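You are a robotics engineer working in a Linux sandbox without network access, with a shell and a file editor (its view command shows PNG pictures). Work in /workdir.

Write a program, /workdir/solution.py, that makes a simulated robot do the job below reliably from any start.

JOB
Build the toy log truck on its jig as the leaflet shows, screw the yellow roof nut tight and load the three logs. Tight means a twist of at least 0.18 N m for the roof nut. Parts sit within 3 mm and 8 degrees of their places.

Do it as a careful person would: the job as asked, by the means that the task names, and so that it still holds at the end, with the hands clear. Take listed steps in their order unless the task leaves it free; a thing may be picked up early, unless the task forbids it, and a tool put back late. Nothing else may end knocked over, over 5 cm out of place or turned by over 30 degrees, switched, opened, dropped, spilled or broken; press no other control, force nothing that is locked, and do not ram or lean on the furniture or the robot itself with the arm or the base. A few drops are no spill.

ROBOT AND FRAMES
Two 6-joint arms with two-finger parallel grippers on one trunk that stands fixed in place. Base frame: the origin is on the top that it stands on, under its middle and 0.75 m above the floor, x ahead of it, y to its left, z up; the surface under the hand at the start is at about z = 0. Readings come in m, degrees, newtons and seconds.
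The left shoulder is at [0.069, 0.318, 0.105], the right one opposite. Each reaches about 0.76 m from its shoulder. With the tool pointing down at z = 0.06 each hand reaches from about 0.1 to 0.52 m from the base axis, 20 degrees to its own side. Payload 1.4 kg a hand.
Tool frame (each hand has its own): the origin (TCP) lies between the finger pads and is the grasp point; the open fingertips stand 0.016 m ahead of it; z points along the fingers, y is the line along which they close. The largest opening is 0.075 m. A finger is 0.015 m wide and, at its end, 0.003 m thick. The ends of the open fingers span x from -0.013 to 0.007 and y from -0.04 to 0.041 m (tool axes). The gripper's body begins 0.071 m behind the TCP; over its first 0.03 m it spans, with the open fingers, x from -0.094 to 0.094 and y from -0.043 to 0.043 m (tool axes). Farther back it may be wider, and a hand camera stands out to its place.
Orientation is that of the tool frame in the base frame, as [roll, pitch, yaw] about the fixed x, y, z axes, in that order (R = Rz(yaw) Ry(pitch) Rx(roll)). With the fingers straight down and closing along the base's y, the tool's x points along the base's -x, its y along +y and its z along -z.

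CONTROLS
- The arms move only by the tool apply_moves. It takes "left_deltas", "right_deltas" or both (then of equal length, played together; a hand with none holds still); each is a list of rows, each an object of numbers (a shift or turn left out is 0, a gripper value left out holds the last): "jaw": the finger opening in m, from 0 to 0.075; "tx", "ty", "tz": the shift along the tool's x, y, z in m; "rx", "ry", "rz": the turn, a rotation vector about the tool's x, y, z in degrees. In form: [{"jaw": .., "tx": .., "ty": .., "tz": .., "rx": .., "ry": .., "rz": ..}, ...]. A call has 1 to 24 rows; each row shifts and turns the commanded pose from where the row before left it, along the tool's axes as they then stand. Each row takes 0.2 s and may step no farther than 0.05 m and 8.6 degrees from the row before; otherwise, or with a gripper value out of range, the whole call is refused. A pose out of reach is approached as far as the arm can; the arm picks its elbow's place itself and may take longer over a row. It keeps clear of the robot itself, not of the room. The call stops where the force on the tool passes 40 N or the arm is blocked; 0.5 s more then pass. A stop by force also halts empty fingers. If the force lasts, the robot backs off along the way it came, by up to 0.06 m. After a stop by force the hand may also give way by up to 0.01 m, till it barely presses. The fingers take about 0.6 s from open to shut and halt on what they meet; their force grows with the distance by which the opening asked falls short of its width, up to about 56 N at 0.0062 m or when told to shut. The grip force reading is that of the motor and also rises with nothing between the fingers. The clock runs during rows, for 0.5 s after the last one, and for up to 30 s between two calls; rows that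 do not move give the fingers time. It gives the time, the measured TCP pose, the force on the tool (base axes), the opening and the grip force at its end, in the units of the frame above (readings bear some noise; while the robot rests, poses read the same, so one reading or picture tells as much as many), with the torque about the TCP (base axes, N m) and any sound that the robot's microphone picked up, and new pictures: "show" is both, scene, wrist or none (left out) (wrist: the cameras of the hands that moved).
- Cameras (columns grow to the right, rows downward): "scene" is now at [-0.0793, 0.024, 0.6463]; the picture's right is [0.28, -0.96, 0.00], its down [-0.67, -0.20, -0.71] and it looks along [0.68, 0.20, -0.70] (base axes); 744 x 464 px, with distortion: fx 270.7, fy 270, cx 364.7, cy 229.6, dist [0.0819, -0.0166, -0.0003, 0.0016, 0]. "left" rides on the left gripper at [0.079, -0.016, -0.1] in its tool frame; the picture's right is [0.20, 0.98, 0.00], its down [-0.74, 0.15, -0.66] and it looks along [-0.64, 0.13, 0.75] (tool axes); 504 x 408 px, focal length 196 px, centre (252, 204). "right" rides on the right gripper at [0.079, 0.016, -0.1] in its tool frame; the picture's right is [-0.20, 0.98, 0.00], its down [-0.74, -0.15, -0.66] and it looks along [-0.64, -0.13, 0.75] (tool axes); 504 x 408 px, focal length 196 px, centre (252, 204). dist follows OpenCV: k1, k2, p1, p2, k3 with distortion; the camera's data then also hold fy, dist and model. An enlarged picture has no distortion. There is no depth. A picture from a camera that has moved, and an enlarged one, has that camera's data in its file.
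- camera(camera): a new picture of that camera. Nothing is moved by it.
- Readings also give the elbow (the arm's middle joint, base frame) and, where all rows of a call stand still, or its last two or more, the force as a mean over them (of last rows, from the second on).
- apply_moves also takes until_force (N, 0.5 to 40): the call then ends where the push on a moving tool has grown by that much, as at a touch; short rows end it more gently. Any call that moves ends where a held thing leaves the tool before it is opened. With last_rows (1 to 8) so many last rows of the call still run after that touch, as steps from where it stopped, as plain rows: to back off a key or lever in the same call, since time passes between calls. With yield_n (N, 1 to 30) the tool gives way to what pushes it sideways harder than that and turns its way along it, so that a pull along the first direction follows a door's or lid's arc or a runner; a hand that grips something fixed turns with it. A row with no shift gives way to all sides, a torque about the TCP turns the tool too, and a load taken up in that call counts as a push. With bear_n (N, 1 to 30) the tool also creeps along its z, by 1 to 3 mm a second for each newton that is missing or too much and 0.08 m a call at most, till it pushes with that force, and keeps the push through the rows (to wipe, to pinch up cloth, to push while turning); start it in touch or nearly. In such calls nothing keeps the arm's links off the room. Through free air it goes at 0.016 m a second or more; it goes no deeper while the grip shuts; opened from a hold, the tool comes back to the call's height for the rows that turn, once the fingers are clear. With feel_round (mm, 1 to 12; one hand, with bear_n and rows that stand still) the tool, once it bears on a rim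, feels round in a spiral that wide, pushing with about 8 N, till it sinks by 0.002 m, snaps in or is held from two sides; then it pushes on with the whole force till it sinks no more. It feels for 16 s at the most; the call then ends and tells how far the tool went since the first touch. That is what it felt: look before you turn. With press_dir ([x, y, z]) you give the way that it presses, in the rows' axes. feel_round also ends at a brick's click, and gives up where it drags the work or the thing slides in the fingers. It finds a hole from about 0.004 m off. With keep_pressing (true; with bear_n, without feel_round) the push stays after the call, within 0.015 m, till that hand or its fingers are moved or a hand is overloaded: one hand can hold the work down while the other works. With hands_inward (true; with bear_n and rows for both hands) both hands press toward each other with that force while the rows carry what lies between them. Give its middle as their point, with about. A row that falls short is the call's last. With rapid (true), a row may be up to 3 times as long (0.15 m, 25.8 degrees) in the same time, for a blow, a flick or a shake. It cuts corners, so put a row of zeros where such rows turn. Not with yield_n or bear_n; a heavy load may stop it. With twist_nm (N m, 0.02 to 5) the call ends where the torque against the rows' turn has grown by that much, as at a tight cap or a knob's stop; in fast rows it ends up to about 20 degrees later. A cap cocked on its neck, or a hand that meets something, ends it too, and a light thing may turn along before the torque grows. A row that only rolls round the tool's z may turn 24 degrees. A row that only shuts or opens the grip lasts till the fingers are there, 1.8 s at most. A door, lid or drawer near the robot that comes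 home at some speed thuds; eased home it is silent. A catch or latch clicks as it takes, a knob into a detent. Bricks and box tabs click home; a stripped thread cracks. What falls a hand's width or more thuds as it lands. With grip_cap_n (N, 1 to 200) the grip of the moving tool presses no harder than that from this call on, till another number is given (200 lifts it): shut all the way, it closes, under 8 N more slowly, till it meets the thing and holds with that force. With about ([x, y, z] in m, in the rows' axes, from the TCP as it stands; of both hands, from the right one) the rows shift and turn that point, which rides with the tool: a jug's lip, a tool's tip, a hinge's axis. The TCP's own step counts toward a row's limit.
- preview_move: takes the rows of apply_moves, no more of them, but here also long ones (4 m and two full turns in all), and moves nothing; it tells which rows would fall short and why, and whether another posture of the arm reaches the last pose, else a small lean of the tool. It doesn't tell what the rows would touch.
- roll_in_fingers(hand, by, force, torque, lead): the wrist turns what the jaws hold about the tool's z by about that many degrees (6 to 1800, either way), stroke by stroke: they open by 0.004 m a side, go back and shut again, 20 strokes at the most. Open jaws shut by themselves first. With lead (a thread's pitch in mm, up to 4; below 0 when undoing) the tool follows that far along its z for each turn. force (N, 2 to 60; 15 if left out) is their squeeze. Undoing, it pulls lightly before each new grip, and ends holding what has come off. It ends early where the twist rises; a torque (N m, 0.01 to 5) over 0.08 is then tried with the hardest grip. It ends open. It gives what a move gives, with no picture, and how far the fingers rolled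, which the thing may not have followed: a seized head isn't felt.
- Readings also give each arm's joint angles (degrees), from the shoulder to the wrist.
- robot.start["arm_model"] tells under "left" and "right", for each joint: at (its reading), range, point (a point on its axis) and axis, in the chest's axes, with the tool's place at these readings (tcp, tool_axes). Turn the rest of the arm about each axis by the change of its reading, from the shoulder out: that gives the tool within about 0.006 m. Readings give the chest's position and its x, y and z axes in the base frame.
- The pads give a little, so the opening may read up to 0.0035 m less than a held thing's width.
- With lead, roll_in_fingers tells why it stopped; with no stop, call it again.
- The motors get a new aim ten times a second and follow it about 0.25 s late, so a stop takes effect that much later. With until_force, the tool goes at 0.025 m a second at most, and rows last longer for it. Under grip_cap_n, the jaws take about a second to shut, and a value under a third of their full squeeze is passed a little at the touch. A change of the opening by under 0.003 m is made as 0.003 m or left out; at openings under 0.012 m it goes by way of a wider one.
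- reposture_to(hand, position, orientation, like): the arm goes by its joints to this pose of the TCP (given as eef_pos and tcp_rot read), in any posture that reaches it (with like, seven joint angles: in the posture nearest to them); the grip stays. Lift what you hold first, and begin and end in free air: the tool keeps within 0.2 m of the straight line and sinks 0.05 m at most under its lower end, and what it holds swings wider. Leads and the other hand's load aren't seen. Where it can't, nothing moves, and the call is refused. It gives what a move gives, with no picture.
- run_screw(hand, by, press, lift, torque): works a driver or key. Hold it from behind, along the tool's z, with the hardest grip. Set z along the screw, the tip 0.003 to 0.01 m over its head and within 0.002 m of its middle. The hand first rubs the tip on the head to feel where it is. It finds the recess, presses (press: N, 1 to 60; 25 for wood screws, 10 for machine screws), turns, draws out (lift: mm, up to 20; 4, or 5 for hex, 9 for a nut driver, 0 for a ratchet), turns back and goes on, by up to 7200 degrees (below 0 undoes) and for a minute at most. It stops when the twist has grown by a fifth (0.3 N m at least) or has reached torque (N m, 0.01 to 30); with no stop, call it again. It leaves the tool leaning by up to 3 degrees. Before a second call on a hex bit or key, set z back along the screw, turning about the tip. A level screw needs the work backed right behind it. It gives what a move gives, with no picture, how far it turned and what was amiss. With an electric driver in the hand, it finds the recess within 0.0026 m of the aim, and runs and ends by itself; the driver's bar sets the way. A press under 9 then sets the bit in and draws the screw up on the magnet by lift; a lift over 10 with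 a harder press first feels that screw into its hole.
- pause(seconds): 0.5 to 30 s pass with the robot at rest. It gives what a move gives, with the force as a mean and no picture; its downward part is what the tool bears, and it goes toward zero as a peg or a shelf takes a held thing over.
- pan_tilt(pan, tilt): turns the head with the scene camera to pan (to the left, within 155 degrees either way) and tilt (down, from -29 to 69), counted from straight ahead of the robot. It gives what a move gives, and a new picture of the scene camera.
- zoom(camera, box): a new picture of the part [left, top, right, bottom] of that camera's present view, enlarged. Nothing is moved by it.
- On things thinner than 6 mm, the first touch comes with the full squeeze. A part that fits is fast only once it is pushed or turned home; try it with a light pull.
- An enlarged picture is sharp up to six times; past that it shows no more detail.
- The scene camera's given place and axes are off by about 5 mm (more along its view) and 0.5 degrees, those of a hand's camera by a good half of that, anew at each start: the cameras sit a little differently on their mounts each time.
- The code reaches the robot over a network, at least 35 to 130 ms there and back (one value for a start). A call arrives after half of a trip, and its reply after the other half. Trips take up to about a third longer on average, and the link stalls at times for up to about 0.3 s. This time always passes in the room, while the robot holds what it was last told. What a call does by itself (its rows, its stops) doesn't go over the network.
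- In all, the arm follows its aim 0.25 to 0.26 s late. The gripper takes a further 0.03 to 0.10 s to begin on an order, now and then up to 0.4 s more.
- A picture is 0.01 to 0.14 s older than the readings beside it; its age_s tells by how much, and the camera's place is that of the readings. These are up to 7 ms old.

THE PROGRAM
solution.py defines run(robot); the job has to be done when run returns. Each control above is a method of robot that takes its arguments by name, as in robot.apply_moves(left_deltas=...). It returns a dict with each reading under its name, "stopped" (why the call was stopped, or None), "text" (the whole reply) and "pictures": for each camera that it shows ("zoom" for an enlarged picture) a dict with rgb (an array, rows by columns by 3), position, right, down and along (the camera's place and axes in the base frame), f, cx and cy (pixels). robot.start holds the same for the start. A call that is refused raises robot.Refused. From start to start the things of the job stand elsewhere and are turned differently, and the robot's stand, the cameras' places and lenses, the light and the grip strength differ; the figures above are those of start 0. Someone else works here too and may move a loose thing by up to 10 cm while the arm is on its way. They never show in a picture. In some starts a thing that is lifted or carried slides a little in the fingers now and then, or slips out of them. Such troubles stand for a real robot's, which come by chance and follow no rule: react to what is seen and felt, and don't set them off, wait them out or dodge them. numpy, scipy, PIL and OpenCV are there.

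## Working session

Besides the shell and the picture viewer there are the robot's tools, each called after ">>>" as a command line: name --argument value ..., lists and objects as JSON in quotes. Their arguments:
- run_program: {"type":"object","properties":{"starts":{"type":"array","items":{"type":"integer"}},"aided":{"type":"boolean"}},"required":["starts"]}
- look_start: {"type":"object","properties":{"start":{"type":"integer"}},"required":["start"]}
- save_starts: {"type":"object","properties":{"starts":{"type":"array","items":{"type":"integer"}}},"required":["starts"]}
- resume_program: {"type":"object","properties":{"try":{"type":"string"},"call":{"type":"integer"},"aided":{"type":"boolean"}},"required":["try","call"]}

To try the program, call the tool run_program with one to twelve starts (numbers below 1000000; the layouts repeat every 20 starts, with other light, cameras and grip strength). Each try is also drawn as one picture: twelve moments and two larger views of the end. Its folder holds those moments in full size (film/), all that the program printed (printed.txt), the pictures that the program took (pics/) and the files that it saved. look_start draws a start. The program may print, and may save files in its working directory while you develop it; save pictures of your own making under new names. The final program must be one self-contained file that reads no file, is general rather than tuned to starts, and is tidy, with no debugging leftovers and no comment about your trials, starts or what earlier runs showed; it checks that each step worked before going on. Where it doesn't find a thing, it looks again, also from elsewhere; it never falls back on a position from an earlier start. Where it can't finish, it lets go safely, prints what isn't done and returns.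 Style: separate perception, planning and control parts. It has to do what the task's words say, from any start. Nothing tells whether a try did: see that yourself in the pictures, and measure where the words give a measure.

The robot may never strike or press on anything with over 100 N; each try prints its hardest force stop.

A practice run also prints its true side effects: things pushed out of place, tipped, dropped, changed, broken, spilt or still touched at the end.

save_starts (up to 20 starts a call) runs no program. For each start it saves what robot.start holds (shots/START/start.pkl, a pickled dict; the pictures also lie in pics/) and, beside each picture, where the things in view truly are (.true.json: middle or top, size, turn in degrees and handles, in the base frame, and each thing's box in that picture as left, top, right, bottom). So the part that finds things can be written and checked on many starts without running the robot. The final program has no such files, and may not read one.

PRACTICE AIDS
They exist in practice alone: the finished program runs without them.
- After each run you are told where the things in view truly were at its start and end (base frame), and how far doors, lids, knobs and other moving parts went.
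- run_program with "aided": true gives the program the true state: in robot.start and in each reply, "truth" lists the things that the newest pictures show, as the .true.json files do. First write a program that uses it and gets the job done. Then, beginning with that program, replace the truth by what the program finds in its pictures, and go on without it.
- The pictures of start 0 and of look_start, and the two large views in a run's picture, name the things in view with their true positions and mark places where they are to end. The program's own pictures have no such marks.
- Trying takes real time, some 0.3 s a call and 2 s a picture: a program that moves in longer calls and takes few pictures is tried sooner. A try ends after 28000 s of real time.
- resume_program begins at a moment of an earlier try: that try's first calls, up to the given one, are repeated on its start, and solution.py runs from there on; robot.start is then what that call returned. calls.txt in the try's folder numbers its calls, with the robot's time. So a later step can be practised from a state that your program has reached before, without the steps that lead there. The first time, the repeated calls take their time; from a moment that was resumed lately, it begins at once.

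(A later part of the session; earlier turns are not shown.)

>>> run_program --starts '[0,1,2,3,4,5,6,7,8,9]'

```text
start 0: the program ran to its end; ended at 10 s after 16 calls; force stops 0; side effects: none; picture: runs/007_start0/film.png
truly, at the start (base frame, m): wheel set middle [0.262, 0.529, 0.035], turned -90.0 degrees; wheel set middle [0.262, 0.614, 0.035], turned -90.0 degrees; wheel set middle [0.262, 0.699, 0.035], turned -90.0 degrees; truck deck middle [0.377, 0.631, 0.019], turned -90.0 degrees; truck cab middle [0.482, 0.623, 0.043], turned 61.0 degrees; truck hood middle [0.449, 0.395, 0.025], turned 136.0 degrees; cab roof middle [0.472, 0.732, 0.019], turned -90.0 degrees; exhaust stack middle [0.44, 0.154, 0.033], turned -134.0 degrees; load stake middle [0.247, 0.08, 0.039], turned -90.0 degrees; load stake middle [0.297, 0.08, 0.039], turned -90.0 degrees; load stake middle [0.347, 0.08, 0.039], turned -90.0 degrees; load stake middle [0.397, 0.08, 0.039], turned -90.0 degrees; toy log middle [0.267, -0.032, 0.02], turned -148.0 degrees; toy log middle [0.337, -0.032, 0.02], turned -148.0 degrees; toy log middle [0.407, -0.032, 0.02], turned -147.0 degrees; roof nut middle [0.234, 0.382, 0.022], turned -67.0 degrees
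truly, at the end (base frame, m): wheel set middle [0.262, 0.529, 0.035], turned -90.0 degrees; wheel set middle [0.262, 0.614, 0.035], turned -90.0 degrees; wheel set middle [0.262, 0.699, 0.035], turned -90.0 degrees; truck deck middle [0.377, 0.631, 0.019], turned -90.0 degrees; truck cab middle [0.482, 0.623, 0.043], turned 61.0 degrees; truck hood middle [0.449, 0.395, 0.025], turned 136.0 degrees; cab roof middle [0.472, 0.732, 0.019], turned -90.0 degrees; exhaust stack middle [0.44, 0.154, 0.033], turned -134.0 degrees; load stake middle [0.247, 0.08, 0.039], turned -90.0 degrees; load stake middle [0.297, 0.08, 0.039], turned -90.0 degrees; load stake middle [0.347, 0.08, 0.039], turned -90.0 degrees; load stake middle [0.397, 0.08, 0.039], turned -90.0 degrees; toy log middle [0.267, -0.032, 0.02], turned -148.0 degrees; toy log middle [0.337, -0.032, 0.02], turned -148.0 degrees; toy log middle [0.407, -0.032, 0.02], turned -147.0 degrees; roof nut middle [0.234, 0.382, 0.022], turned -67.0 degrees

start 1: the program ran to its end; ended at 10 s after 16 calls; force stops 0; side effects: none; picture: runs/007_start1/film.png
truly, at the start (base frame, m): wheel set middle [0.262, 0.529, 0.035], turned -90.0 degrees; wheel set middle [0.262, 0.614, 0.035], turned -90.0 degrees; wheel set middle [0.262, 0.699, 0.035], turned -90.0 degrees; truck deck middle [0.37, 0.661, 0.019], turned 87.0 degrees; truck cab middle [0.441, 0.37, 0.043], turned -1.0 degrees; truck hood middle [0.486, 0.44, 0.025], turned -5.0 degrees; cab roof middle [0.492, 0.645, 0.019], turned -11.0 degrees; exhaust stack middle [0.462, 0.129, 0.033], turned 177.0 degrees; load stake middle [0.247, 0.08, 0.039], turned -90.0 degrees; load stake middle [0.297, 0.08, 0.039], turned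 -90.0 degrees; load stake middle [0.347, 0.08, 0.039], turned -90.0 degrees; load stake middle [0.397, 0.08, 0.039], turned -90.0 degrees; toy log middle [0.267, -0.032, 0.02], turned -151.0 degrees; toy log middle [0.337, -0.032, 0.02], turned -150.0 degrees; toy log middle [0.407, -0.032, 0.02], turned -148.0 degrees; roof nut middle [0.271, 0.184, 0.022], turned -90.0 degrees
truly, at the end (base frame, m): wheel set middle [0.262, 0.529, 0.035], turned -90.0 degrees; wheel set middle [0.262, 0.614, 0.035], turned -90.0 degrees; wheel set middle [0.262, 0.699, 0.035], turned -90.0 degrees; truck deck middle [0.37, 0.661, 0.019], turned 87.0 degrees; truck cab middle [0.441, 0.37, 0.043], turned -1.0 degrees; truck hood middle [0.486, 0.44, 0.025], turned -5.0 degrees; cab roof middle [0.492, 0.645, 0.019], turned -11.0 degrees; exhaust stack middle [0.462, 0.129, 0.033], turned 177.0 degrees; load stake middle [0.247, 0.08, 0.039], turned -90.0 degrees; load stake middle [0.297, 0.08, 0.039], turned -90.0 degrees; load stake middle [0.347, 0.08, 0.039], turned -90.0 degrees; load stake middle [0.397, 0.08, 0.039], turned -90.0 degrees; toy log middle [0.267, -0.032, 0.02], turned -151.0 degrees; toy log middle [0.337, -0.032, 0.02], turned -150.0 degrees; toy log middle [0.407, -0.032, 0.02], turned -148.0 degrees; roof nut middle [0.271, 0.184, 0.022], turned -90.0 degrees

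start 2: the program ran to its end; ended at 12 s after 16 calls; force stops 0; side effects: none; picture: runs/007_start2/film.png
truly, at the start (base frame, m): wheel set middle [0.262, 0.529, 0.035], turned -90.0 degrees; wheel set middle [0.262, 0.614, 0.035], turned -90.0 degrees; wheel set middle [0.262, 0.699, 0.035], turned -90.0 degrees; truck deck middle [0.377, 0.631, 0.019], turned -90.0 degrees; truck cab middle [0.472, 0.54, 0.043], turned -90.0 degrees; truck hood middle [0.426, 0.449, 0.025], turned 170.0 degrees; cab roof middle [0.472, 0.655, 0.019], turned 75.0 degrees; exhaust stack middle [0.437, 0.137, 0.033], turned -175.0 degrees; load stake middle [0.247, 0.08, 0.039], turned -90.0 degrees; load stake middle [0.297, 0.08, 0.039], turned -90.0 degrees; load stake middle [0.347, 0.08, 0.039], turned -90.0 degrees; load stake middle [0.397, 0.08, 0.039], turned -90.0 degrees; toy log middle [0.267, -0.032, 0.02], turned -153.0 degrees; toy log middle [0.337, -0.032, 0.02], turned -153.0 degrees; toy log middle [0.407, -0.032, 0.02], turned -151.0 degrees; roof nut middle [0.164, 0.11, 0.016], turned -157.0 degrees
truly, at the end (base frame, m): wheel set middle [0.262, 0.529, 0.035], turned -90.0 degrees; wheel set middle [0.262, 0.614, 0.035], turned -90.0 degrees; wheel set middle [0.262, 0.699, 0.035], turned -90.0 degrees; truck deck middle [0.377, 0.631, 0.019], turned -90.0 degrees; truck cab middle [0.472, 0.54, 0.043], turned -90.0 degrees; truck hood middle [0.426, 0.449, 0.025], turned 170.0 degrees; cab roof middle [0.472, 0.655, 0.019], turned 75.0 degrees; exhaust stack middle [0.437, 0.137, 0.033], turned -175.0 degrees; load stake middle [0.247, 0.08, 0.039], turned -90.0 degrees; load stake middle [0.297, 0.08, 0.039],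 turned -90.0 degrees; load stake middle [0.347, 0.08, 0.039], turned -90.0 degrees; load stake middle [0.397, 0.08, 0.039], turned -90.0 degrees; toy log middle [0.267, -0.032, 0.02], turned -153.0 degrees; toy log middle [0.337, -0.032, 0.02], turned -153.0 degrees; toy log middle [0.407, -0.032, 0.02], turned -151.0 degrees; roof nut middle [0.164, 0.11, 0.016], turned -157.0 degrees

start 3: the program ran to its end; ended at 11 s after 16 calls; force stops 0; side effects: none; picture: runs/007_start3/film.png
truly, at the start (base frame, m): wheel set middle [0.262, 0.529, 0.035], turned -90.0 degrees; wheel set middle [0.262, 0.614, 0.035], turned -90.0 degrees; wheel set middle [0.262, 0.699, 0.035], turned -90.0 degrees; truck deck middle [0.377, 0.631, 0.019], turned -90.0 degrees; truck cab middle [0.422, 0.456, 0.043], turned -102.0 degrees; truck hood middle [0.476, 0.378, 0.025], turned 12.0 degrees; cab roof middle [0.472, 0.732, 0.019], turned -90.0 degrees; exhaust stack middle [0.458, 0.208, 0.033], turned -110.0 degrees; load stake middle [0.247, 0.08, 0.039], turned -90.0 degrees; load stake middle [0.297, 0.08, 0.039], turned -90.0 degrees; load stake middle [0.347, 0.08, 0.039], turned -90.0 degrees; load stake middle [0.397, 0.08, 0.039], turned -90.0 degrees; toy log middle [0.267, -0.032, 0.02], turned -150.0 degrees; toy log middle [0.337, -0.032, 0.02], turned -149.0 degrees; toy log middle [0.407, -0.032, 0.02], turned -147.0 degrees; roof nut middle [0.163, 0.07, 0.016], turned -40.0 degrees
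truly, at the end (base frame, m): wheel set middle [0.262, 0.529, 0.035], turned -90.0 degrees; wheel set middle [0.262, 0.614, 0.035], turned -90.0 degrees; wheel set middle [0.262, 0.699, 0.035], turned -90.0 degrees; truck deck middle [0.377, 0.631, 0.019], turned -90.0 degrees; truck cab middle [0.422, 0.456, 0.043], turned -102.0 degrees; truck hood middle [0.476, 0.378, 0.025], turned 12.0 degrees; cab roof middle [0.472, 0.732, 0.019], turned -90.0 degrees; exhaust stack middle [0.458, 0.208, 0.033], turned -110.0 degrees; load stake middle [0.247, 0.08, 0.039], turned -90.0 degrees; load stake middle [0.297, 0.08, 0.039], turned -90.0 degrees; load stake middle [0.347, 0.08, 0.039], turned -90.0 degrees; load stake middle [0.397, 0.08, 0.039], turned -90.0 degrees; toy log middle [0.267, -0.032, 0.02], turned -150.0 degrees; toy log middle [0.337, -0.032, 0.02], turned -149.0 degrees; toy log middle [0.407, -0.032, 0.02], turned -147.0 degrees; roof nut middle [0.163, 0.07, 0.016], turned -40.0 degrees

start 4: the program ran to its end; ended at 11 s after 16 calls; force stops 0; side effects: none; picture: runs/007_start4/film.png
truly, at the start (base frame, m): wheel set middle [0.262, 0.529, 0.035], turned -90.0 degrees; wheel set middle [0.262, 0.614, 0.035], turned -90.0 degrees; wheel set middle [0.262, 0.699, 0.035], turned -90.0 degrees; truck deck middle [0.377, 0.631, 0.019], turned -90.0 degrees; truck cab middle [0.423, 0.441, 0.043], turned -114.0 degrees; truck hood middle [0.472, 0.631, 0.025], turned -90.0 degrees; cab roof middle [0.486, 0.716, 0.019], turned 95.0 degrees; exhaust stack middle [0.453, -0.052, 0.033], turned 109.0 degrees; load stake middle [0.247, 0.08, 0.039], turned -90.0 degrees; load stake middle [0.297, 0.08, 0.039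], turned -90.0 degrees; load stake middle [0.347, 0.08, 0.039], turned -90.0 degrees; load stake middle [0.397, 0.08, 0.039], turned -90.0 degrees; toy log middle [0.267, -0.032, 0.02], turned -152.0 degrees; toy log middle [0.337, -0.032, 0.02], turned -151.0 degrees; toy log middle [0.407, -0.032, 0.02], turned -150.0 degrees; roof nut middle [0.236, 0.3, 0.022], turned 167.0 degrees
truly, at the end (base frame, m): wheel set middle [0.262, 0.529, 0.035], turned -90.0 degrees; wheel set middle [0.262, 0.614, 0.035], turned -90.0 degrees; wheel set middle [0.262, 0.699, 0.035], turned -90.0 degrees; truck deck middle [0.377, 0.631, 0.019], turned -90.0 degrees; truck cab middle [0.423, 0.441, 0.043], turned -114.0 degrees; truck hood middle [0.472, 0.631, 0.025], turned -90.0 degrees; cab roof middle [0.486, 0.716, 0.019], turned 95.0 degrees; exhaust stack middle [0.453, -0.052, 0.033], turned 109.0 degrees; load stake middle [0.247, 0.08, 0.039], turned -90.0 degrees; load stake middle [0.297, 0.08, 0.039], turned -90.0 degrees; load stake middle [0.347, 0.08, 0.039], turned -90.0 degrees; load stake middle [0.397, 0.08, 0.039], turned -90.0 degrees; toy log middle [0.267, -0.032, 0.02], turned -152.0 degrees; toy log middle [0.337, -0.032, 0.02], turned -151.0 degrees; toy log middle [0.407, -0.032, 0.02], turned -150.0 degrees; roof nut middle [0.236, 0.3, 0.022], turned 167.0 degrees

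start 5: the program ran to its end; ended at 10 s after 16 calls; force stops 0; side effects: none; picture: runs/007_start5/film.png
truly, at the start (base frame, m): wheel set middle [0.262, 0.529, 0.035], turned -90.0 degrees; wheel set middle [0.262, 0.614, 0.035], turned -90.0 degrees; wheel set middle [0.262, 0.699, 0.035], turned -90.0 degrees; truck deck middle [0.377, 0.631, 0.019], turned -90.0 degrees; truck cab middle [0.493, 0.369, 0.043], turned 12.0 degrees; truck hood middle [0.491, 0.614, 0.025], turned 81.0 degrees; cab roof middle [0.472, 0.732, 0.019], turned -90.0 degrees; exhaust stack middle [0.514, 0.281, 0.033], turned 117.0 degrees; load stake middle [0.247, 0.08, 0.039], turned -90.0 degrees; load stake middle [0.297, 0.08, 0.039], turned -90.0 degrees; load stake middle [0.347, 0.08, 0.039], turned -90.0 degrees; load stake middle [0.397, 0.08, 0.039], turned -90.0 degrees; toy log middle [0.267, -0.032, 0.02], turned -157.0 degrees; toy log middle [0.337, -0.032, 0.02], turned -157.0 degrees; toy log middle [0.407, -0.032, 0.02], turned -156.0 degrees; roof nut middle [0.279, 0.451, 0.022], turned 78.0 degrees
truly, at the end (base frame, m): wheel set middle [0.262, 0.529, 0.035], turned -90.0 degrees; wheel set middle [0.262, 0.614, 0.035], turned -90.0 degrees; wheel set middle [0.262, 0.699, 0.035], turned -90.0 degrees; truck deck middle [0.377, 0.631, 0.019], turned -90.0 degrees; truck cab middle [0.493, 0.369, 0.043], turned 12.0 degrees; truck hood middle [0.491, 0.614, 0.025], turned 81.0 degrees; cab roof middle [0.472, 0.732, 0.019], turned -90.0 degrees; exhaust stack middle [0.514, 0.281, 0.033], turned 117.0 degrees; load stake middle [0.247, 0.08, 0.039], turned -90.0 degrees; load stake middle [0.297, 0.08, 0.039], turned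 -90.0 degrees; load stake middle [0.347, 0.08, 0.039], turned -90.0 degrees; load stake middle [0.397, 0.08, 0.039], turned -90.0 degrees; toy log middle [0.267, -0.032, 0.02], turned -157.0 degrees; toy log middle [0.337, -0.032, 0.02], turned -157.0 degrees; toy log middle [0.407, -0.032, 0.02], turned -156.0 degrees; roof nut middle [0.279, 0.451, 0.022], turned 78.0 degrees

start 6: the program ran to its end; ended at 10 s after 16 calls; force stops 0; side effects: none; picture: runs/007_start6/film.png
truly, at the start (base frame, m): wheel set middle [0.262, 0.529, 0.035], turned -90.0 degrees; wheel set middle [0.262, 0.614, 0.035], turned -90.0 degrees; wheel set middle [0.262, 0.699, 0.035], turned -90.0 degrees; truck deck middle [0.377, 0.631, 0.019], turned -90.0 degrees; truck cab middle [0.46, 0.345, 0.043], turned -111.0 degrees; truck hood middle [0.472, 0.631, 0.025], turned -90.0 degrees; cab roof middle [0.472, 0.732, 0.019], turned -90.0 degrees; exhaust stack middle [0.448, -0.049, 0.033], turned 25.0 degrees; load stake middle [0.247, 0.08, 0.039], turned -90.0 degrees; load stake middle [0.297, 0.08, 0.039], turned -90.0 degrees; load stake middle [0.347, 0.08, 0.039], turned -90.0 degrees; load stake middle [0.397, 0.08, 0.039], turned -90.0 degrees; toy log middle [0.267, -0.032, 0.02], turned -160.0 degrees; toy log middle [0.337, -0.032, 0.02], turned -160.0 degrees; toy log middle [0.407, -0.032, 0.02], turned -159.0 degrees; roof nut middle [0.19, -0.028, 0.022], turned 110.0 degrees
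truly, at the end (base frame, m): wheel set middle [0.262, 0.529, 0.035], turned -90.0 degrees; wheel set middle [0.262, 0.614, 0.035], turned -90.0 degrees; wheel set middle [0.262, 0.699, 0.035], turned -90.0 degrees; truck deck middle [0.377, 0.631, 0.019], turned -90.0 degrees; truck cab middle [0.46, 0.345, 0.043], turned -111.0 degrees; truck hood middle [0.472, 0.631, 0.025], turned -90.0 degrees; cab roof middle [0.472, 0.732, 0.019], turned -90.0 degrees; exhaust stack middle [0.448, -0.049, 0.033], turned 25.0 degrees; load stake middle [0.247, 0.08, 0.039], turned -90.0 degrees; load stake middle [0.297, 0.08, 0.039], turned -90.0 degrees; load stake middle [0.347, 0.08, 0.039], turned -90.0 degrees; load stake middle [0.397, 0.08, 0.039], turned -90.0 degrees; toy log middle [0.267, -0.032, 0.02], turned -160.0 degrees; toy log middle [0.337, -0.032, 0.02], turned -160.0 degrees; toy log middle [0.407, -0.032, 0.02], turned -159.0 degrees; roof nut middle [0.19, -0.028, 0.022], turned 110.0 degrees

start 7: the program ran to its end; ended at 10 s after 16 calls; force stops 0; side effects: none; picture: runs/007_start7/film.png
truly, at the start (base frame, m): wheel set middle [0.262, 0.529, 0.035], turned -90.0 degrees; wheel set middle [0.262, 0.614, 0.035], turned -90.0 degrees; wheel set middle [0.262, 0.699, 0.035], turned -90.0 degrees; truck deck middle [0.377, 0.631, 0.019], turned -90.0 degrees; truck cab middle [0.449, 0.315, 0.043], turned -159.0 degrees; truck hood middle [0.456, 0.652, 0.025], turned -22.0 degrees; cab roof middle [0.492, 0.75, 0.019], turned 10.0 degrees; exhaust stack middle [0.444, -0.023, 0.033], turned -21.0 degrees; load stake middle [0.247, 0.08, 0.039], turned -90.0 degrees; load stake middle [0.297, 0.08, 0.039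], turned -90.0 degrees; load stake middle [0.347, 0.08, 0.039], turned -90.0 degrees; load stake middle [0.397, 0.08, 0.039], turned -90.0 degrees; toy log middle [0.267, -0.032, 0.02], turned -153.0 degrees; toy log middle [0.337, -0.032, 0.02], turned -153.0 degrees; toy log middle [0.407, -0.032, 0.02], turned -151.0 degrees; roof nut middle [0.156, 0.166, 0.014], turned -99.0 degrees
truly, at the end (base frame, m): wheel set middle [0.262, 0.529, 0.035], turned -90.0 degrees; wheel set middle [0.262, 0.614, 0.035], turned -90.0 degrees; wheel set middle [0.262, 0.699, 0.035], turned -90.0 degrees; truck deck middle [0.377, 0.631, 0.019], turned -90.0 degrees; truck cab middle [0.449, 0.315, 0.043], turned -159.0 degrees; truck hood middle [0.456, 0.652, 0.025], turned -22.0 degrees; cab roof middle [0.492, 0.75, 0.019], turned 10.0 degrees; exhaust stack middle [0.444, -0.023, 0.033], turned -21.0 degrees; load stake middle [0.247, 0.08, 0.039], turned -90.0 degrees; load stake middle [0.297, 0.08, 0.039], turned -90.0 degrees; load stake middle [0.347, 0.08, 0.039], turned -90.0 degrees; load stake middle [0.397, 0.08, 0.039], turned -90.0 degrees; toy log middle [0.267, -0.032, 0.02], turned -153.0 degrees; toy log middle [0.337, -0.032, 0.02], turned -153.0 degrees; toy log middle [0.407, -0.032, 0.02], turned -151.0 degrees; roof nut middle [0.156, 0.166, 0.014], turned -99.0 degrees

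start 8: the program ran to its end; ended at 11 s after 16 calls; force stops 0; side effects: none; picture: runs/007_start8/film.png
truly, at the start (base frame, m): wheel set middle [0.262, 0.529, 0.035], turned -90.0 degrees; wheel set middle [0.262, 0.614, 0.035], turned -90.0 degrees; wheel set middle [0.262, 0.699, 0.035], turned -90.0 degrees; truck deck middle [0.381, 0.714, 0.019], turned 97.0 degrees; truck cab middle [0.427, 0.503, 0.043], turned 157.0 degrees; truck hood middle [0.472, 0.631, 0.025], turned -90.0 degrees; cab roof middle [0.472, 0.732, 0.019], turned -90.0 degrees; exhaust stack middle [0.485, 0.053, 0.033], turned 94.0 degrees; load stake middle [0.247, 0.08, 0.039], turned -90.0 degrees; load stake middle [0.297, 0.08, 0.039], turned -90.0 degrees; load stake middle [0.347, 0.08, 0.039], turned -90.0 degrees; load stake middle [0.397, 0.08, 0.039], turned -90.0 degrees; toy log middle [0.267, -0.032, 0.02], turned -146.0 degrees; toy log middle [0.337, -0.032, 0.02], turned -146.0 degrees; toy log middle [0.407, -0.032, 0.02], turned -144.0 degrees; truck chassis middle [0.342, 0.332, 0.08], turned -90.0 degrees
truly, at the end (base frame, m): wheel set middle [0.262, 0.529, 0.035], turned -90.0 degrees; wheel set middle [0.262, 0.614, 0.035], turned -90.0 degrees; wheel set middle [0.262, 0.699, 0.035], turned -90.0 degrees; truck deck middle [0.381, 0.714, 0.019], turned 97.0 degrees; truck cab middle [0.427, 0.503, 0.043], turned 157.0 degrees; truck hood middle [0.472, 0.631, 0.025], turned -90.0 degrees; cab roof middle [0.472, 0.732, 0.019], turned -90.0 degrees; exhaust stack middle [0.485, 0.053, 0.033], turned 94.0 degrees; load stake middle [0.247, 0.08, 0.039], turned -90.0 degrees; load stake middle [0.297, 0.08, 0.039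], turned -90.0 degrees; load stake middle [0.347, 0.08, 0.039], turned -90.0 degrees; load stake middle [0.397, 0.08, 0.039], turned -90.0 degrees; toy log middle [0.267, -0.032, 0.02], turned -146.0 degrees; toy log middle [0.337, -0.032, 0.02], turned -146.0 degrees; toy log middle [0.407, -0.032, 0.02], turned -144.0 degrees; roof nut middle [0.217, 0.367, 0.022], turned -109.0 degrees

start 9: the program ran to its end; ended at 10 s after 16 calls; force stops 0; side effects: none; picture: runs/007_start9/film.png
truly, at the start (base frame, m): wheel set middle [0.262, 0.529, 0.035], turned -90.0 degrees; wheel set middle [0.262, 0.614, 0.035], turned -90.0 degrees; wheel set middle [0.262, 0.699, 0.035], turned -90.0 degrees; truck deck middle [0.377, 0.631, 0.019], turned -90.0 degrees; truck cab middle [0.451, 0.337, 0.043], turned 78.0 degrees; truck hood middle [0.472, 0.631, 0.025], turned -90.0 degrees; cab roof middle [0.475, 0.748, 0.019], turned -172.0 degrees; exhaust stack middle [0.468, 0.273, 0.033], turned -108.0 degrees; load stake middle [0.247, 0.08, 0.039], turned -90.0 degrees; load stake middle [0.297, 0.08, 0.039], turned -90.0 degrees; load stake middle [0.347, 0.08, 0.039], turned -90.0 degrees; load stake middle [0.397, 0.08, 0.039], turned -90.0 degrees; toy log middle [0.267, -0.032, 0.02], turned -158.0 degrees; toy log middle [0.337, -0.032, 0.02], turned -158.0 degrees; toy log middle [0.407, -0.032, 0.02], turned -157.0 degrees; roof nut middle [0.222, 0.026, 0.022], turned 23.0 degrees
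truly, at the end (base frame, m): wheel set middle [0.262, 0.529, 0.035], turned -90.0 degrees; wheel set middle [0.262, 0.614, 0.035], turned -90.0 degrees; wheel set middle [0.262, 0.699, 0.035], turned -90.0 degrees; truck deck middle [0.377, 0.631, 0.019], turned -90.0 degrees; truck cab middle [0.451, 0.337, 0.043], turned 78.0 degrees; truck hood middle [0.472, 0.631, 0.025], turned -90.0 degrees; cab roof middle [0.475, 0.748, 0.019], turned -172.0 degrees; exhaust stack middle [0.468, 0.273, 0.033], turned -108.0 degrees; load stake middle [0.247, 0.08, 0.039], turned -90.0 degrees; load stake middle [0.297, 0.08, 0.039], turned -90.0 degrees; load stake middle [0.347, 0.08, 0.039], turned -90.0 degrees; load stake middle [0.397, 0.08, 0.039], turned -90.0 degrees; toy log middle [0.267, -0.032, 0.02], turned -158.0 degrees; toy log middle [0.337, -0.032, 0.02], turned -158.0 degrees; toy log middle [0.407, -0.032, 0.02], turned -157.0 degrees; roof nut middle [0.222, 0.026, 0.022], turned 23.0 degrees
```

```bash
cd /workdir && ls -la . src tmp runs && wc -l src/*.py
```

```text
.:
total 44
drwxr-xr-x  8 agent agent 4096 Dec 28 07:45 .
drwxr-xr-x 22 root  root  4096 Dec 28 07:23 ..
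drwxr-xr-x  2 agent agent 4096 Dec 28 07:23 pics
drwxr-xr-x 17 agent agent 4096 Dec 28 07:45 runs
drwxr-xr-x 22 agent agent 4096 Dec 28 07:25 shots
-rw-r--r--  1 agent agent 6373 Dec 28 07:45 solution.py
drwxr-xr-x  2 agent agent 4096 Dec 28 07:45 src
drwxr-xr-x  3 agent agent 4096 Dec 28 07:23 start0
drwxr-xr-x  2 agent agent 4096 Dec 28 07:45 tmp

runs:
total 68
drwxr-xr-x 17 agent agent 4096 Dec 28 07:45 .
drwxr-xr-x  8 agent agent 4096 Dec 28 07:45 ..
drwxr-xr-x  4 agent agent 4096 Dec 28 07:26 002_start0
drwxr-xr-x  4 agent agent 4096 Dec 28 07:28 003_start0
drwxr-xr-x  4 agent agent 4096 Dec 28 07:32 004_start0
drwxr-xr-x  4 agent agent 4096 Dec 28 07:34 005_start0
drwxr-xr-x  4 agent agent 4096 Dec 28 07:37 006_start0
drwxr-xr-x  4 agent agent 4096 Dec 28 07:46 007_start0
drwxr-xr-x  4 agent agent 4096 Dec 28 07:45 007_start1
drwxr-xr-x  4 agent agent 4096 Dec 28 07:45 007_start2
drwxr-xr-x  4 agent agent 4096 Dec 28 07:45 007_start3
drwxr-xr-x  4 agent agent 4096 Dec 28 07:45 007_start4
drwxr-xr-x  4 agent agent 4096 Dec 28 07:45 007_start5
drwxr-xr-x  4 agent agent 4096 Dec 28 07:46 007_start6
drwxr-xr-x  4 agent agent 4096 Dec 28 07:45 007_start7
drwxr-xr-x  4 agent agent 4096 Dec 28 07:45 007_start8
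drwxr-xr-x  4 agent agent 4096 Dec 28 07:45 007_start9

src:
total 40
drwxr-xr-x 2 agent agent 4096 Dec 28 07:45 .
drwxr-xr-x 8 agent agent 4096 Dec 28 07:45 ..
-rw-r--r-- 1 agent agent 2541 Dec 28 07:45 a_geometry.py
-rw-r--r-- 1 agent agent 5488 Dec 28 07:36 b_shapes.py
-rw-r--r-- 1 agent agent 5340 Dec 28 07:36 c_edges.py
-rw-r--r-- 1 agent agent 5121 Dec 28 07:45 d_parts.py
-rw-r--r-- 1 agent agent 3909 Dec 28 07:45 h_kinematics.py

tmp:
total 837372
drwxr-xr-x 2 agent agent      4096 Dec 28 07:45 .
drwxr-xr-x 8 agent agent      4096 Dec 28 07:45 ..
-rw-r--r-- 1 agent agent 399960390 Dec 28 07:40 ba.pkl
-rw-r--r-- 1 agent agent 399960422 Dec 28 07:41 ba2.pkl
-rw-r--r-- 1 agent agent      4708 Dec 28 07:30 base.py
-rw-r--r-- 1 agent agent      7736 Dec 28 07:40 dev.py
-rw-r--r-- 1 agent agent  53754652 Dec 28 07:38 groups.pkl
-rw-r--r-- 1 agent agent   1567442 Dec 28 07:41 m.png
-rw-r--r-- 1 agent agent   2121393 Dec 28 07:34 m1.png
-rw-r--r-- 1 agent agent      4137 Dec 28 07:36 models0.py
-rw-r--r-- 1 agent agent       825 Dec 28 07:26 mont.py
-rw-r--r-- 1 agent agent      1264 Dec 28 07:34 ortho.py
-rw-r--r-- 1 agent agent       588 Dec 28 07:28 t1.py
-rw-r--r-- 1 agent agent       699 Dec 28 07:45 t10.py
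-rw-r--r-- 1 agent agent      1356 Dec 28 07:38 t2.py
-rw-r--r-- 1 agent agent      1008 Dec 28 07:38 t3.py
-rw-r--r-- 1 agent agent      1626 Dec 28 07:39 t4.py
-rw-r--r-- 1 agent agent      1712 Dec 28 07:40 t5.py
-rw-r--r-- 1 agent agent       973 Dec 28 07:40 t6.py
-rw-r--r-- 1 agent agent       725 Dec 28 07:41 t6b.py
-rw-r--r-- 1 agent agent       303 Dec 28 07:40 t7.py
-rw-r--r-- 1 agent agent       917 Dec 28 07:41 t8.py
-rw-r--r-- 1 agent agent      1813 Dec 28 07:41 t9.py
-rw-r--r-- 1 agent agent       336 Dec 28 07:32 v.py
   88 src/a_geometry.py
  121 src/b_shapes.py
  107 src/c_edges.py
  117 src/d_parts.py
   75 src/h_kinematics.py
  508 total
```

```bash
cd /workdir && cat src/a_geometry.py src/b_shapes.py src/c_edges.py
```

```text
"""Builds the toy log truck on its jig.

Perception fits measured models of the parts to the edges in the pictures, planning picks grasps and
paths with the arm's own model, and control closes the loop with the hand camera and the sense of touch.
"""
import itertools
from dataclasses import dataclass, field

import cv2
import numpy as np
from scipy.spatial import ConvexHull
from scipy.spatial.transform import Rotation

MM = 0.001
DEG = np.pi / 180
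X, Y, Z = np.eye(3)


# ======================================================================================================
# Geometry: poses are 4 x 4 matrices, in metres and radians
# ======================================================================================================

def unit(vector):
    return vector / np.maximum(np.linalg.norm(vector, axis=-1, keepdims=True), 1e-12)


def cross(a, b):
    return np.array([a[1] * b[2] - a[2] * b[1], a[2] * b[0] - a[0] * b[2], a[0] * b[1] - a[1] * b[0]])


def rotation(vector):
    return cv2.Rodrigues(np.asarray(vector, float))[0]


def rotation_vector(matrix):
    return Rotation.from_matrix(matrix[:3, :3]).as_rotvec()


def rotation_between(a, b):
    """The shortest turn that takes direction a to direction b."""
    axis = np.cross(a, b)
    return rotation(unit(axis) * np.arctan2(np.linalg.norm(axis), a @ b))


def angle_between(a, b):
    return np.arctan2(np.linalg.norm(np.cross(a, b)), a @ b)


def frame(position=(0, 0, 0), axes=np.eye(3)):
    pose = np.eye(4)
    pose[:3, :3], pose[:3, 3] = axes, position
    return pose


def turn(axis, angle):
    return frame(axes=rotation(np.asarray(axis) * angle))


def inverse(pose):
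    return frame(-pose[:3, :3].T @ pose[:3, 3], pose[:3, :3].T)


def transform(pose, points):
    return np.asarray(points) @ pose[:3, :3].T + pose[:3, 3]


def shifted(pose, shift):
    return frame(pose[:3, 3] + shift, pose[:3, :3])


def nudged(pose, step):
    """The pose shifted by step[:3] and turned about its own origin by step[3:], both in the outer axes."""
    return frame(pose[:3, 3] + step[:3], rotation(step[3:]) @ pose[:3, :3])


def difference(goal, pose):
    """The step for which nudged(pose, step) is the goal."""
    return np.r_[goal[:3, 3] - pose[:3, 3], rotation_vector(goal[:3, :3] @ pose[:3, :3].T)]


def distance(goal, pose):
    """How far apart two poses are: (metres, radians)."""
    step = difference(goal, pose)
    return np.linalg.norm(step[:3]), np.linalg.norm(step[3:])


def heading(pose):
    return np.arctan2(pose[1, 0], pose[0, 0])


# ======================================================================================================
# Shapes: convex solids and flat markings, given in millimetres
# ======================================================================================================

@dataclass
class Solid:
    points: np.ndarray
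    planes: np.ndarray
    paint: str

    def __post_init__(self):
        self.middle = (self.points.min(0) + self.points.max(0)) / 2
        self.radius = np.linalg.norm(self.points - self.middle, axis=1).max()


class Shape:
    """A rigid model: its solids hide and collide, its edges are what a camera can measure."""

    def __init__(self):
        self.solids = []
        self.points = np.zeros((0, 3))
        self.pairs = np.zeros((0, 2), int)
        self.normals = np.zeros((0, 2, 3))
        self.rounded = np.zeros(0, bool)
        self.paints = np.zeros(0, int)

    def _add_edges(self, points, pairs, normals, rounded, paint):
        self.pairs = np.vstack([self.pairs, np.asarray(pairs, int).reshape(-1, 2) + len(self.points)])
        self.points = np.vstack([self.points, points])
        self.normals = np.vstack([self.normals, np.reshape(normals, (-1, 2, 3))])
        self.rounded = np.r_[self.rounded, rounded].astype(bool)
        self.paints = np.r_[self.paints, np.full(len(pairs), list(PAINTS).index(paint))]

    def solid(self, points, paint, crease=25, edges=True):
        """Adds a convex solid. Edges flatter than `crease` degrees show only as outlines."""
        points = np.asarray(points, float) * MM
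        hull = ConvexHull(points)
        normals = hull.equations[:, :3]
        face = np.repeat(np.arange(len(normals)), 3)
        other = hull.neighbors.ravel()
        pairs = hull.simplices[:, [[1, 2], [0, 2], [0, 1]]].reshape(-1, 2)
        cosine = np.sum(normals[face] * normals[other], 1)
        keep = (other > face) & (cosine < np.cos(DEG)) & edges
        self._add_edges(points, pairs[keep], np.stack([normals[face], normals[other]], 1)[keep],
                        cosine[keep] > np.cos(crease * DEG), paint)
        planes = hull.equations[np.unique(hull.equations.round(5) + 0.0, axis=0, return_index=True)[1]]
        self.solids.append(Solid(points, planes, paint))
        return self

    def marking(self, points, normal, paint):
        """Adds the closed rim of a hole or of a painted patch; `paint` is what surrounds it."""
        index = np.arange(len(points))
        self._add_edges(np.asarray(points, float) * MM, np.c_[index, np.roll(index, 1)],
                        np.tile(normal, (len(points), 2, 1)), np.zeros(len(points)), paint)
        return self

    def include(self, other, pose):
        """Adds all of another shape at a pose."""
        self.pairs = np.vstack([self.pairs, other.pairs + len(self.points)])
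        self.points = np.vstack([self.points, transform(pose, other.points)])
        self.normals = np.vstack([self.normals, other.normals @ pose[:3, :3].T])
        self.rounded = np.r_[self.rounded, other.rounded]
        self.paints = np.r_[self.paints, other.paints]
        for solid in other.solids:
            self.solids.append(Solid(transform(pose, solid.points), solid.planes @ inverse(pose), solid.paint))
        return self

    def hides(self, points, eye):
        """Which points this shape hides from the eye, all in the shape's frame."""
        hidden = np.zeros(len(points), bool)
        rays = eye - points
        lengths = np.sum(rays ** 2, 1)
        for solid in self.solids:
            along = np.clip(np.sum((solid.middle - points) * rays, 1) / lengths, 0, 1)
            miss = np.linalg.norm(points + along[:, None] * rays - solid.middle, axis=1)
            near = np.flatnonzero((miss < solid.radius) & ~hidden)
            if len(near):
                height = points[near] @ solid.planes[:, :3].T + solid.planes[:, 3] + 0.25 * MM
                rate = rays[near] @ solid.planes[:, :3].T
                crossing = -height / np.where(np.abs(rate) < 1e-12, 1e-12, rate)
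                enter = np.where(rate < -1e-12, crossing, 0).max(1).clip(0)
                leave = np.where(rate >= -1e-12, crossing, 1).min(1).clip(max=1)
                hidden[near] = enter < leave
        return hidden

    def clearance(self, points):
        """A lower bound of each point's distance from the shape; below zero inside it."""
        gaps = [(points @ solid.planes[:, :3].T + solid.planes[:, 3]).max(1) for solid in self.solids]
        return np.min(gaps, 0)


def rectangle(x, y, z):
    return [(x[0], y[0], z), (x[1], y[0], z), (x[1], y[1], z), (x[0], y[1], z)]


def square(half, z, x=0.0):
    return rectangle((x - half, x + half), (-half, half), z)


def circle(radius, z, x=0.0, y=0.0, corners=32):
    angles = np.arange(corners) * 2 * np.pi / corners
    return [(x + radius * np.cos(a), y + radius * np.sin(a), z) for a in angles]


def block(x, y, z, bevel=0.0):
    """A box whose top edges may be bevelled."""
    points = rectangle(x, y, z[0]) + rectangle(x, y, z[1] - bevel)
    if bevel:
        points += rectangle((x[0] + bevel, x[1] - bevel), (y[0] + bevel, y[1] - bevel), z[1])
    return points


def turned(profile, x=0.0, y=0.0, corners=32):
    """A body of revolution about z, from its (radius, z) profile."""
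    return [point for radius, z in profile for point in circle(radius, z, x, y, corners)]


def quarter_turn(points, quarters):
    return np.asarray(points) @ rotation(Z * quarters * np.pi / 2).T


# ======================================================================================================
# Perception: pictures, and fitting shapes to their edges
# ======================================================================================================

class View:
    """A picture without distortion, with its camera's pose in the frame that the fit works in."""

    def __init__(self, picture, pose, balance=np.ones(3)):
        self.rgb = np.asarray(picture["rgb"], np.float32)
        self.focal = picture["f"]
        self.centre = np.array([picture["cx"], picture["cy"]]) - 0.5
        self.size = np.array(self.rgb.shape[1::-1])
        self.pose = pose
        self.balance = balance
        self.smooth = cv2.GaussianBlur(self.rgb, (0, 0), 0.7)

    def project(self, points):
        """Pixels and depths of points."""
        local = transform(inverse(self.pose), points)
        depth = np.maximum(local[..., 2], 5 * MM)
        return self.centre + self.focal * local[..., :2] / depth[..., None], local[..., 2]

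    def ray(self, pixels):
        flat = (np.asarray(pixels) - self.centre) / self.focal
        return np.concatenate([flat, np.ones_like(flat[..., :1])], -1) @ self.pose[:3, :3].T

    def on_level(self, pixels, height):
        """Where the pixels' rays meet a level plane."""
        rays = self.ray(pixels)
        return self.pose[:3, 3] + rays * ((height - self.pose[2, 3]) / rays[..., 2:])

    def contains(self, pixels, margin=2):
        return np.all((pixels >= margin) & (pixels <= self.size - 1 - margin), -1)

    def read(self, pixels, image=None):
        pixels = np.asarray(pixels, np.float32)
        image = self.smooth if image is None else image
        flat = pixels.reshape(len(pixels), -1, 2)
        values = cv2.remap(image, flat, None, cv2.INTER_LINEAR, borderMode=cv2.BORDER_REPLICATE)
        return values.reshape(pixels.shape[:-1] + image.shape[2:])


@dataclass
class Samples:
    """Points on the visible edges of a shape, in the shape's frame."""
    edge: np.ndarray
    share: np.ndarray
    points: np.ndarray
    tangents: np.ndarray
    inward: np.ndarray
    outline: np.ndarray
    paints: np.ndarray

    def select(self, keep):
        return Samples(*(value[keep] for value in vars(self).values()))

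    def in_picture(self, view, pose):
        """Pixels, and the edges' normals in the picture, which point into the shape at its outline."""
        pixels = view.project(transform(pose, self.points))[0]
        along = unit(view.project(transform(pose, self.points + 0.2 * MM * self.tangents))[0] - pixels)
        inner = view.project(transform(pose, self.points + 0.2 * MM * self.inward))[0] - pixels
        normals = np.c_[-along[:, 1], along[:, 0]]
        return pixels, normals * np.where(np.sum(normals * inner, 1) < 0, -1, 1)[:, None]


def sample_edges(view, shape, pose, screens=(), spacing=5.0, most=600):
    """Evenly spread points on the edges that show; `screens` are other (shape, pose) that may hide them."""
    eye = transform(inverse(pose), view.pose[:3, 3])
    start, end = shape.points[shape.pairs[:, 0]], shape.points[shape.pairs[:, 1]]
    facing = np.einsum("eki,ei->ek", shape.normals, unit(eye - (start + end) / 2))
    outline = (facing[:, 0] > 0) != (facing[:, 1] > 0)
    shown = outline | (~shape.rounded & (facing.min(1) > 0.1))
    first, first_depth = view.project(transform(pose, start))
    last, last_depth = view.project(transform(pose, end))
    shown &= (np.minimum(first_depth, last_depth) > 10 * MM)
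    shown &= np.all(np.maximum(first, last) > 0, 1) & np.all(np.minimum(first, last) < view.size, 1)
    lengths = np.linalg.norm(last - first, axis=1) * shown
    ends = np.cumsum(lengths)
    spacing = max(spacing, ends[-1] / (4 * most))
    places = np.arange(spacing / 2, ends[-1], spacing)
    edge = np.searchsorted(ends, places)
    share = 1 - (ends[edge] - places) / lengths[edge]
    share = share * first_depth[edge] / (share * first_depth[edge] + (1 - share) * last_depth[edge])
    points = start[edge] + share[:, None] * (end - start)[edge]
    samples = Samples(edge, share, points, unit(end - start)[edge], -shape.normals[edge].sum(1),
                      outline[edge], shape.paints[edge])
    samples = samples.select(view.contains(view.project(transform(pose, points))[0]))
    if len(samples.edge) > 2 * most:
        samples = samples.select(np.linspace(0, len(samples.edge) - 1, 2 * most).astype(int))
    samples = samples.select(~shape.hides(samples.points, eye))
    for screen, screen_pose in screens:
        change = inverse(screen_pose) @ pose
        samples = samples.select(~screen.hides(transform(change, samples.points), transform(change, eye)))
    return samples


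def edge_profiles(view, pixels, normals, reach):
    """Colours and edge strengths along each normal, at whole pixels from -reach to reach."""
    steps = np.arange(-reach - 3, reach + 4)
    along = np.c_[normals[:, 1], -normals[:, 0]]
    line = pixels[:, None] + steps[:, None] * normals[:, None]
    colours = np.mean([view.read(line + side * along[:, None]) for side in (-1.5, 0, 1.5)], 0)
    slope = np.linalg.norm(colours[:, 4:-2] - colours[:, 2:-4], axis=2) * view.contains(line[:, 3:-3], 1)
    level = np.linalg.norm(colours[:, 3:-3], axis=2) + 60
    return colours, slope, slope / level
```

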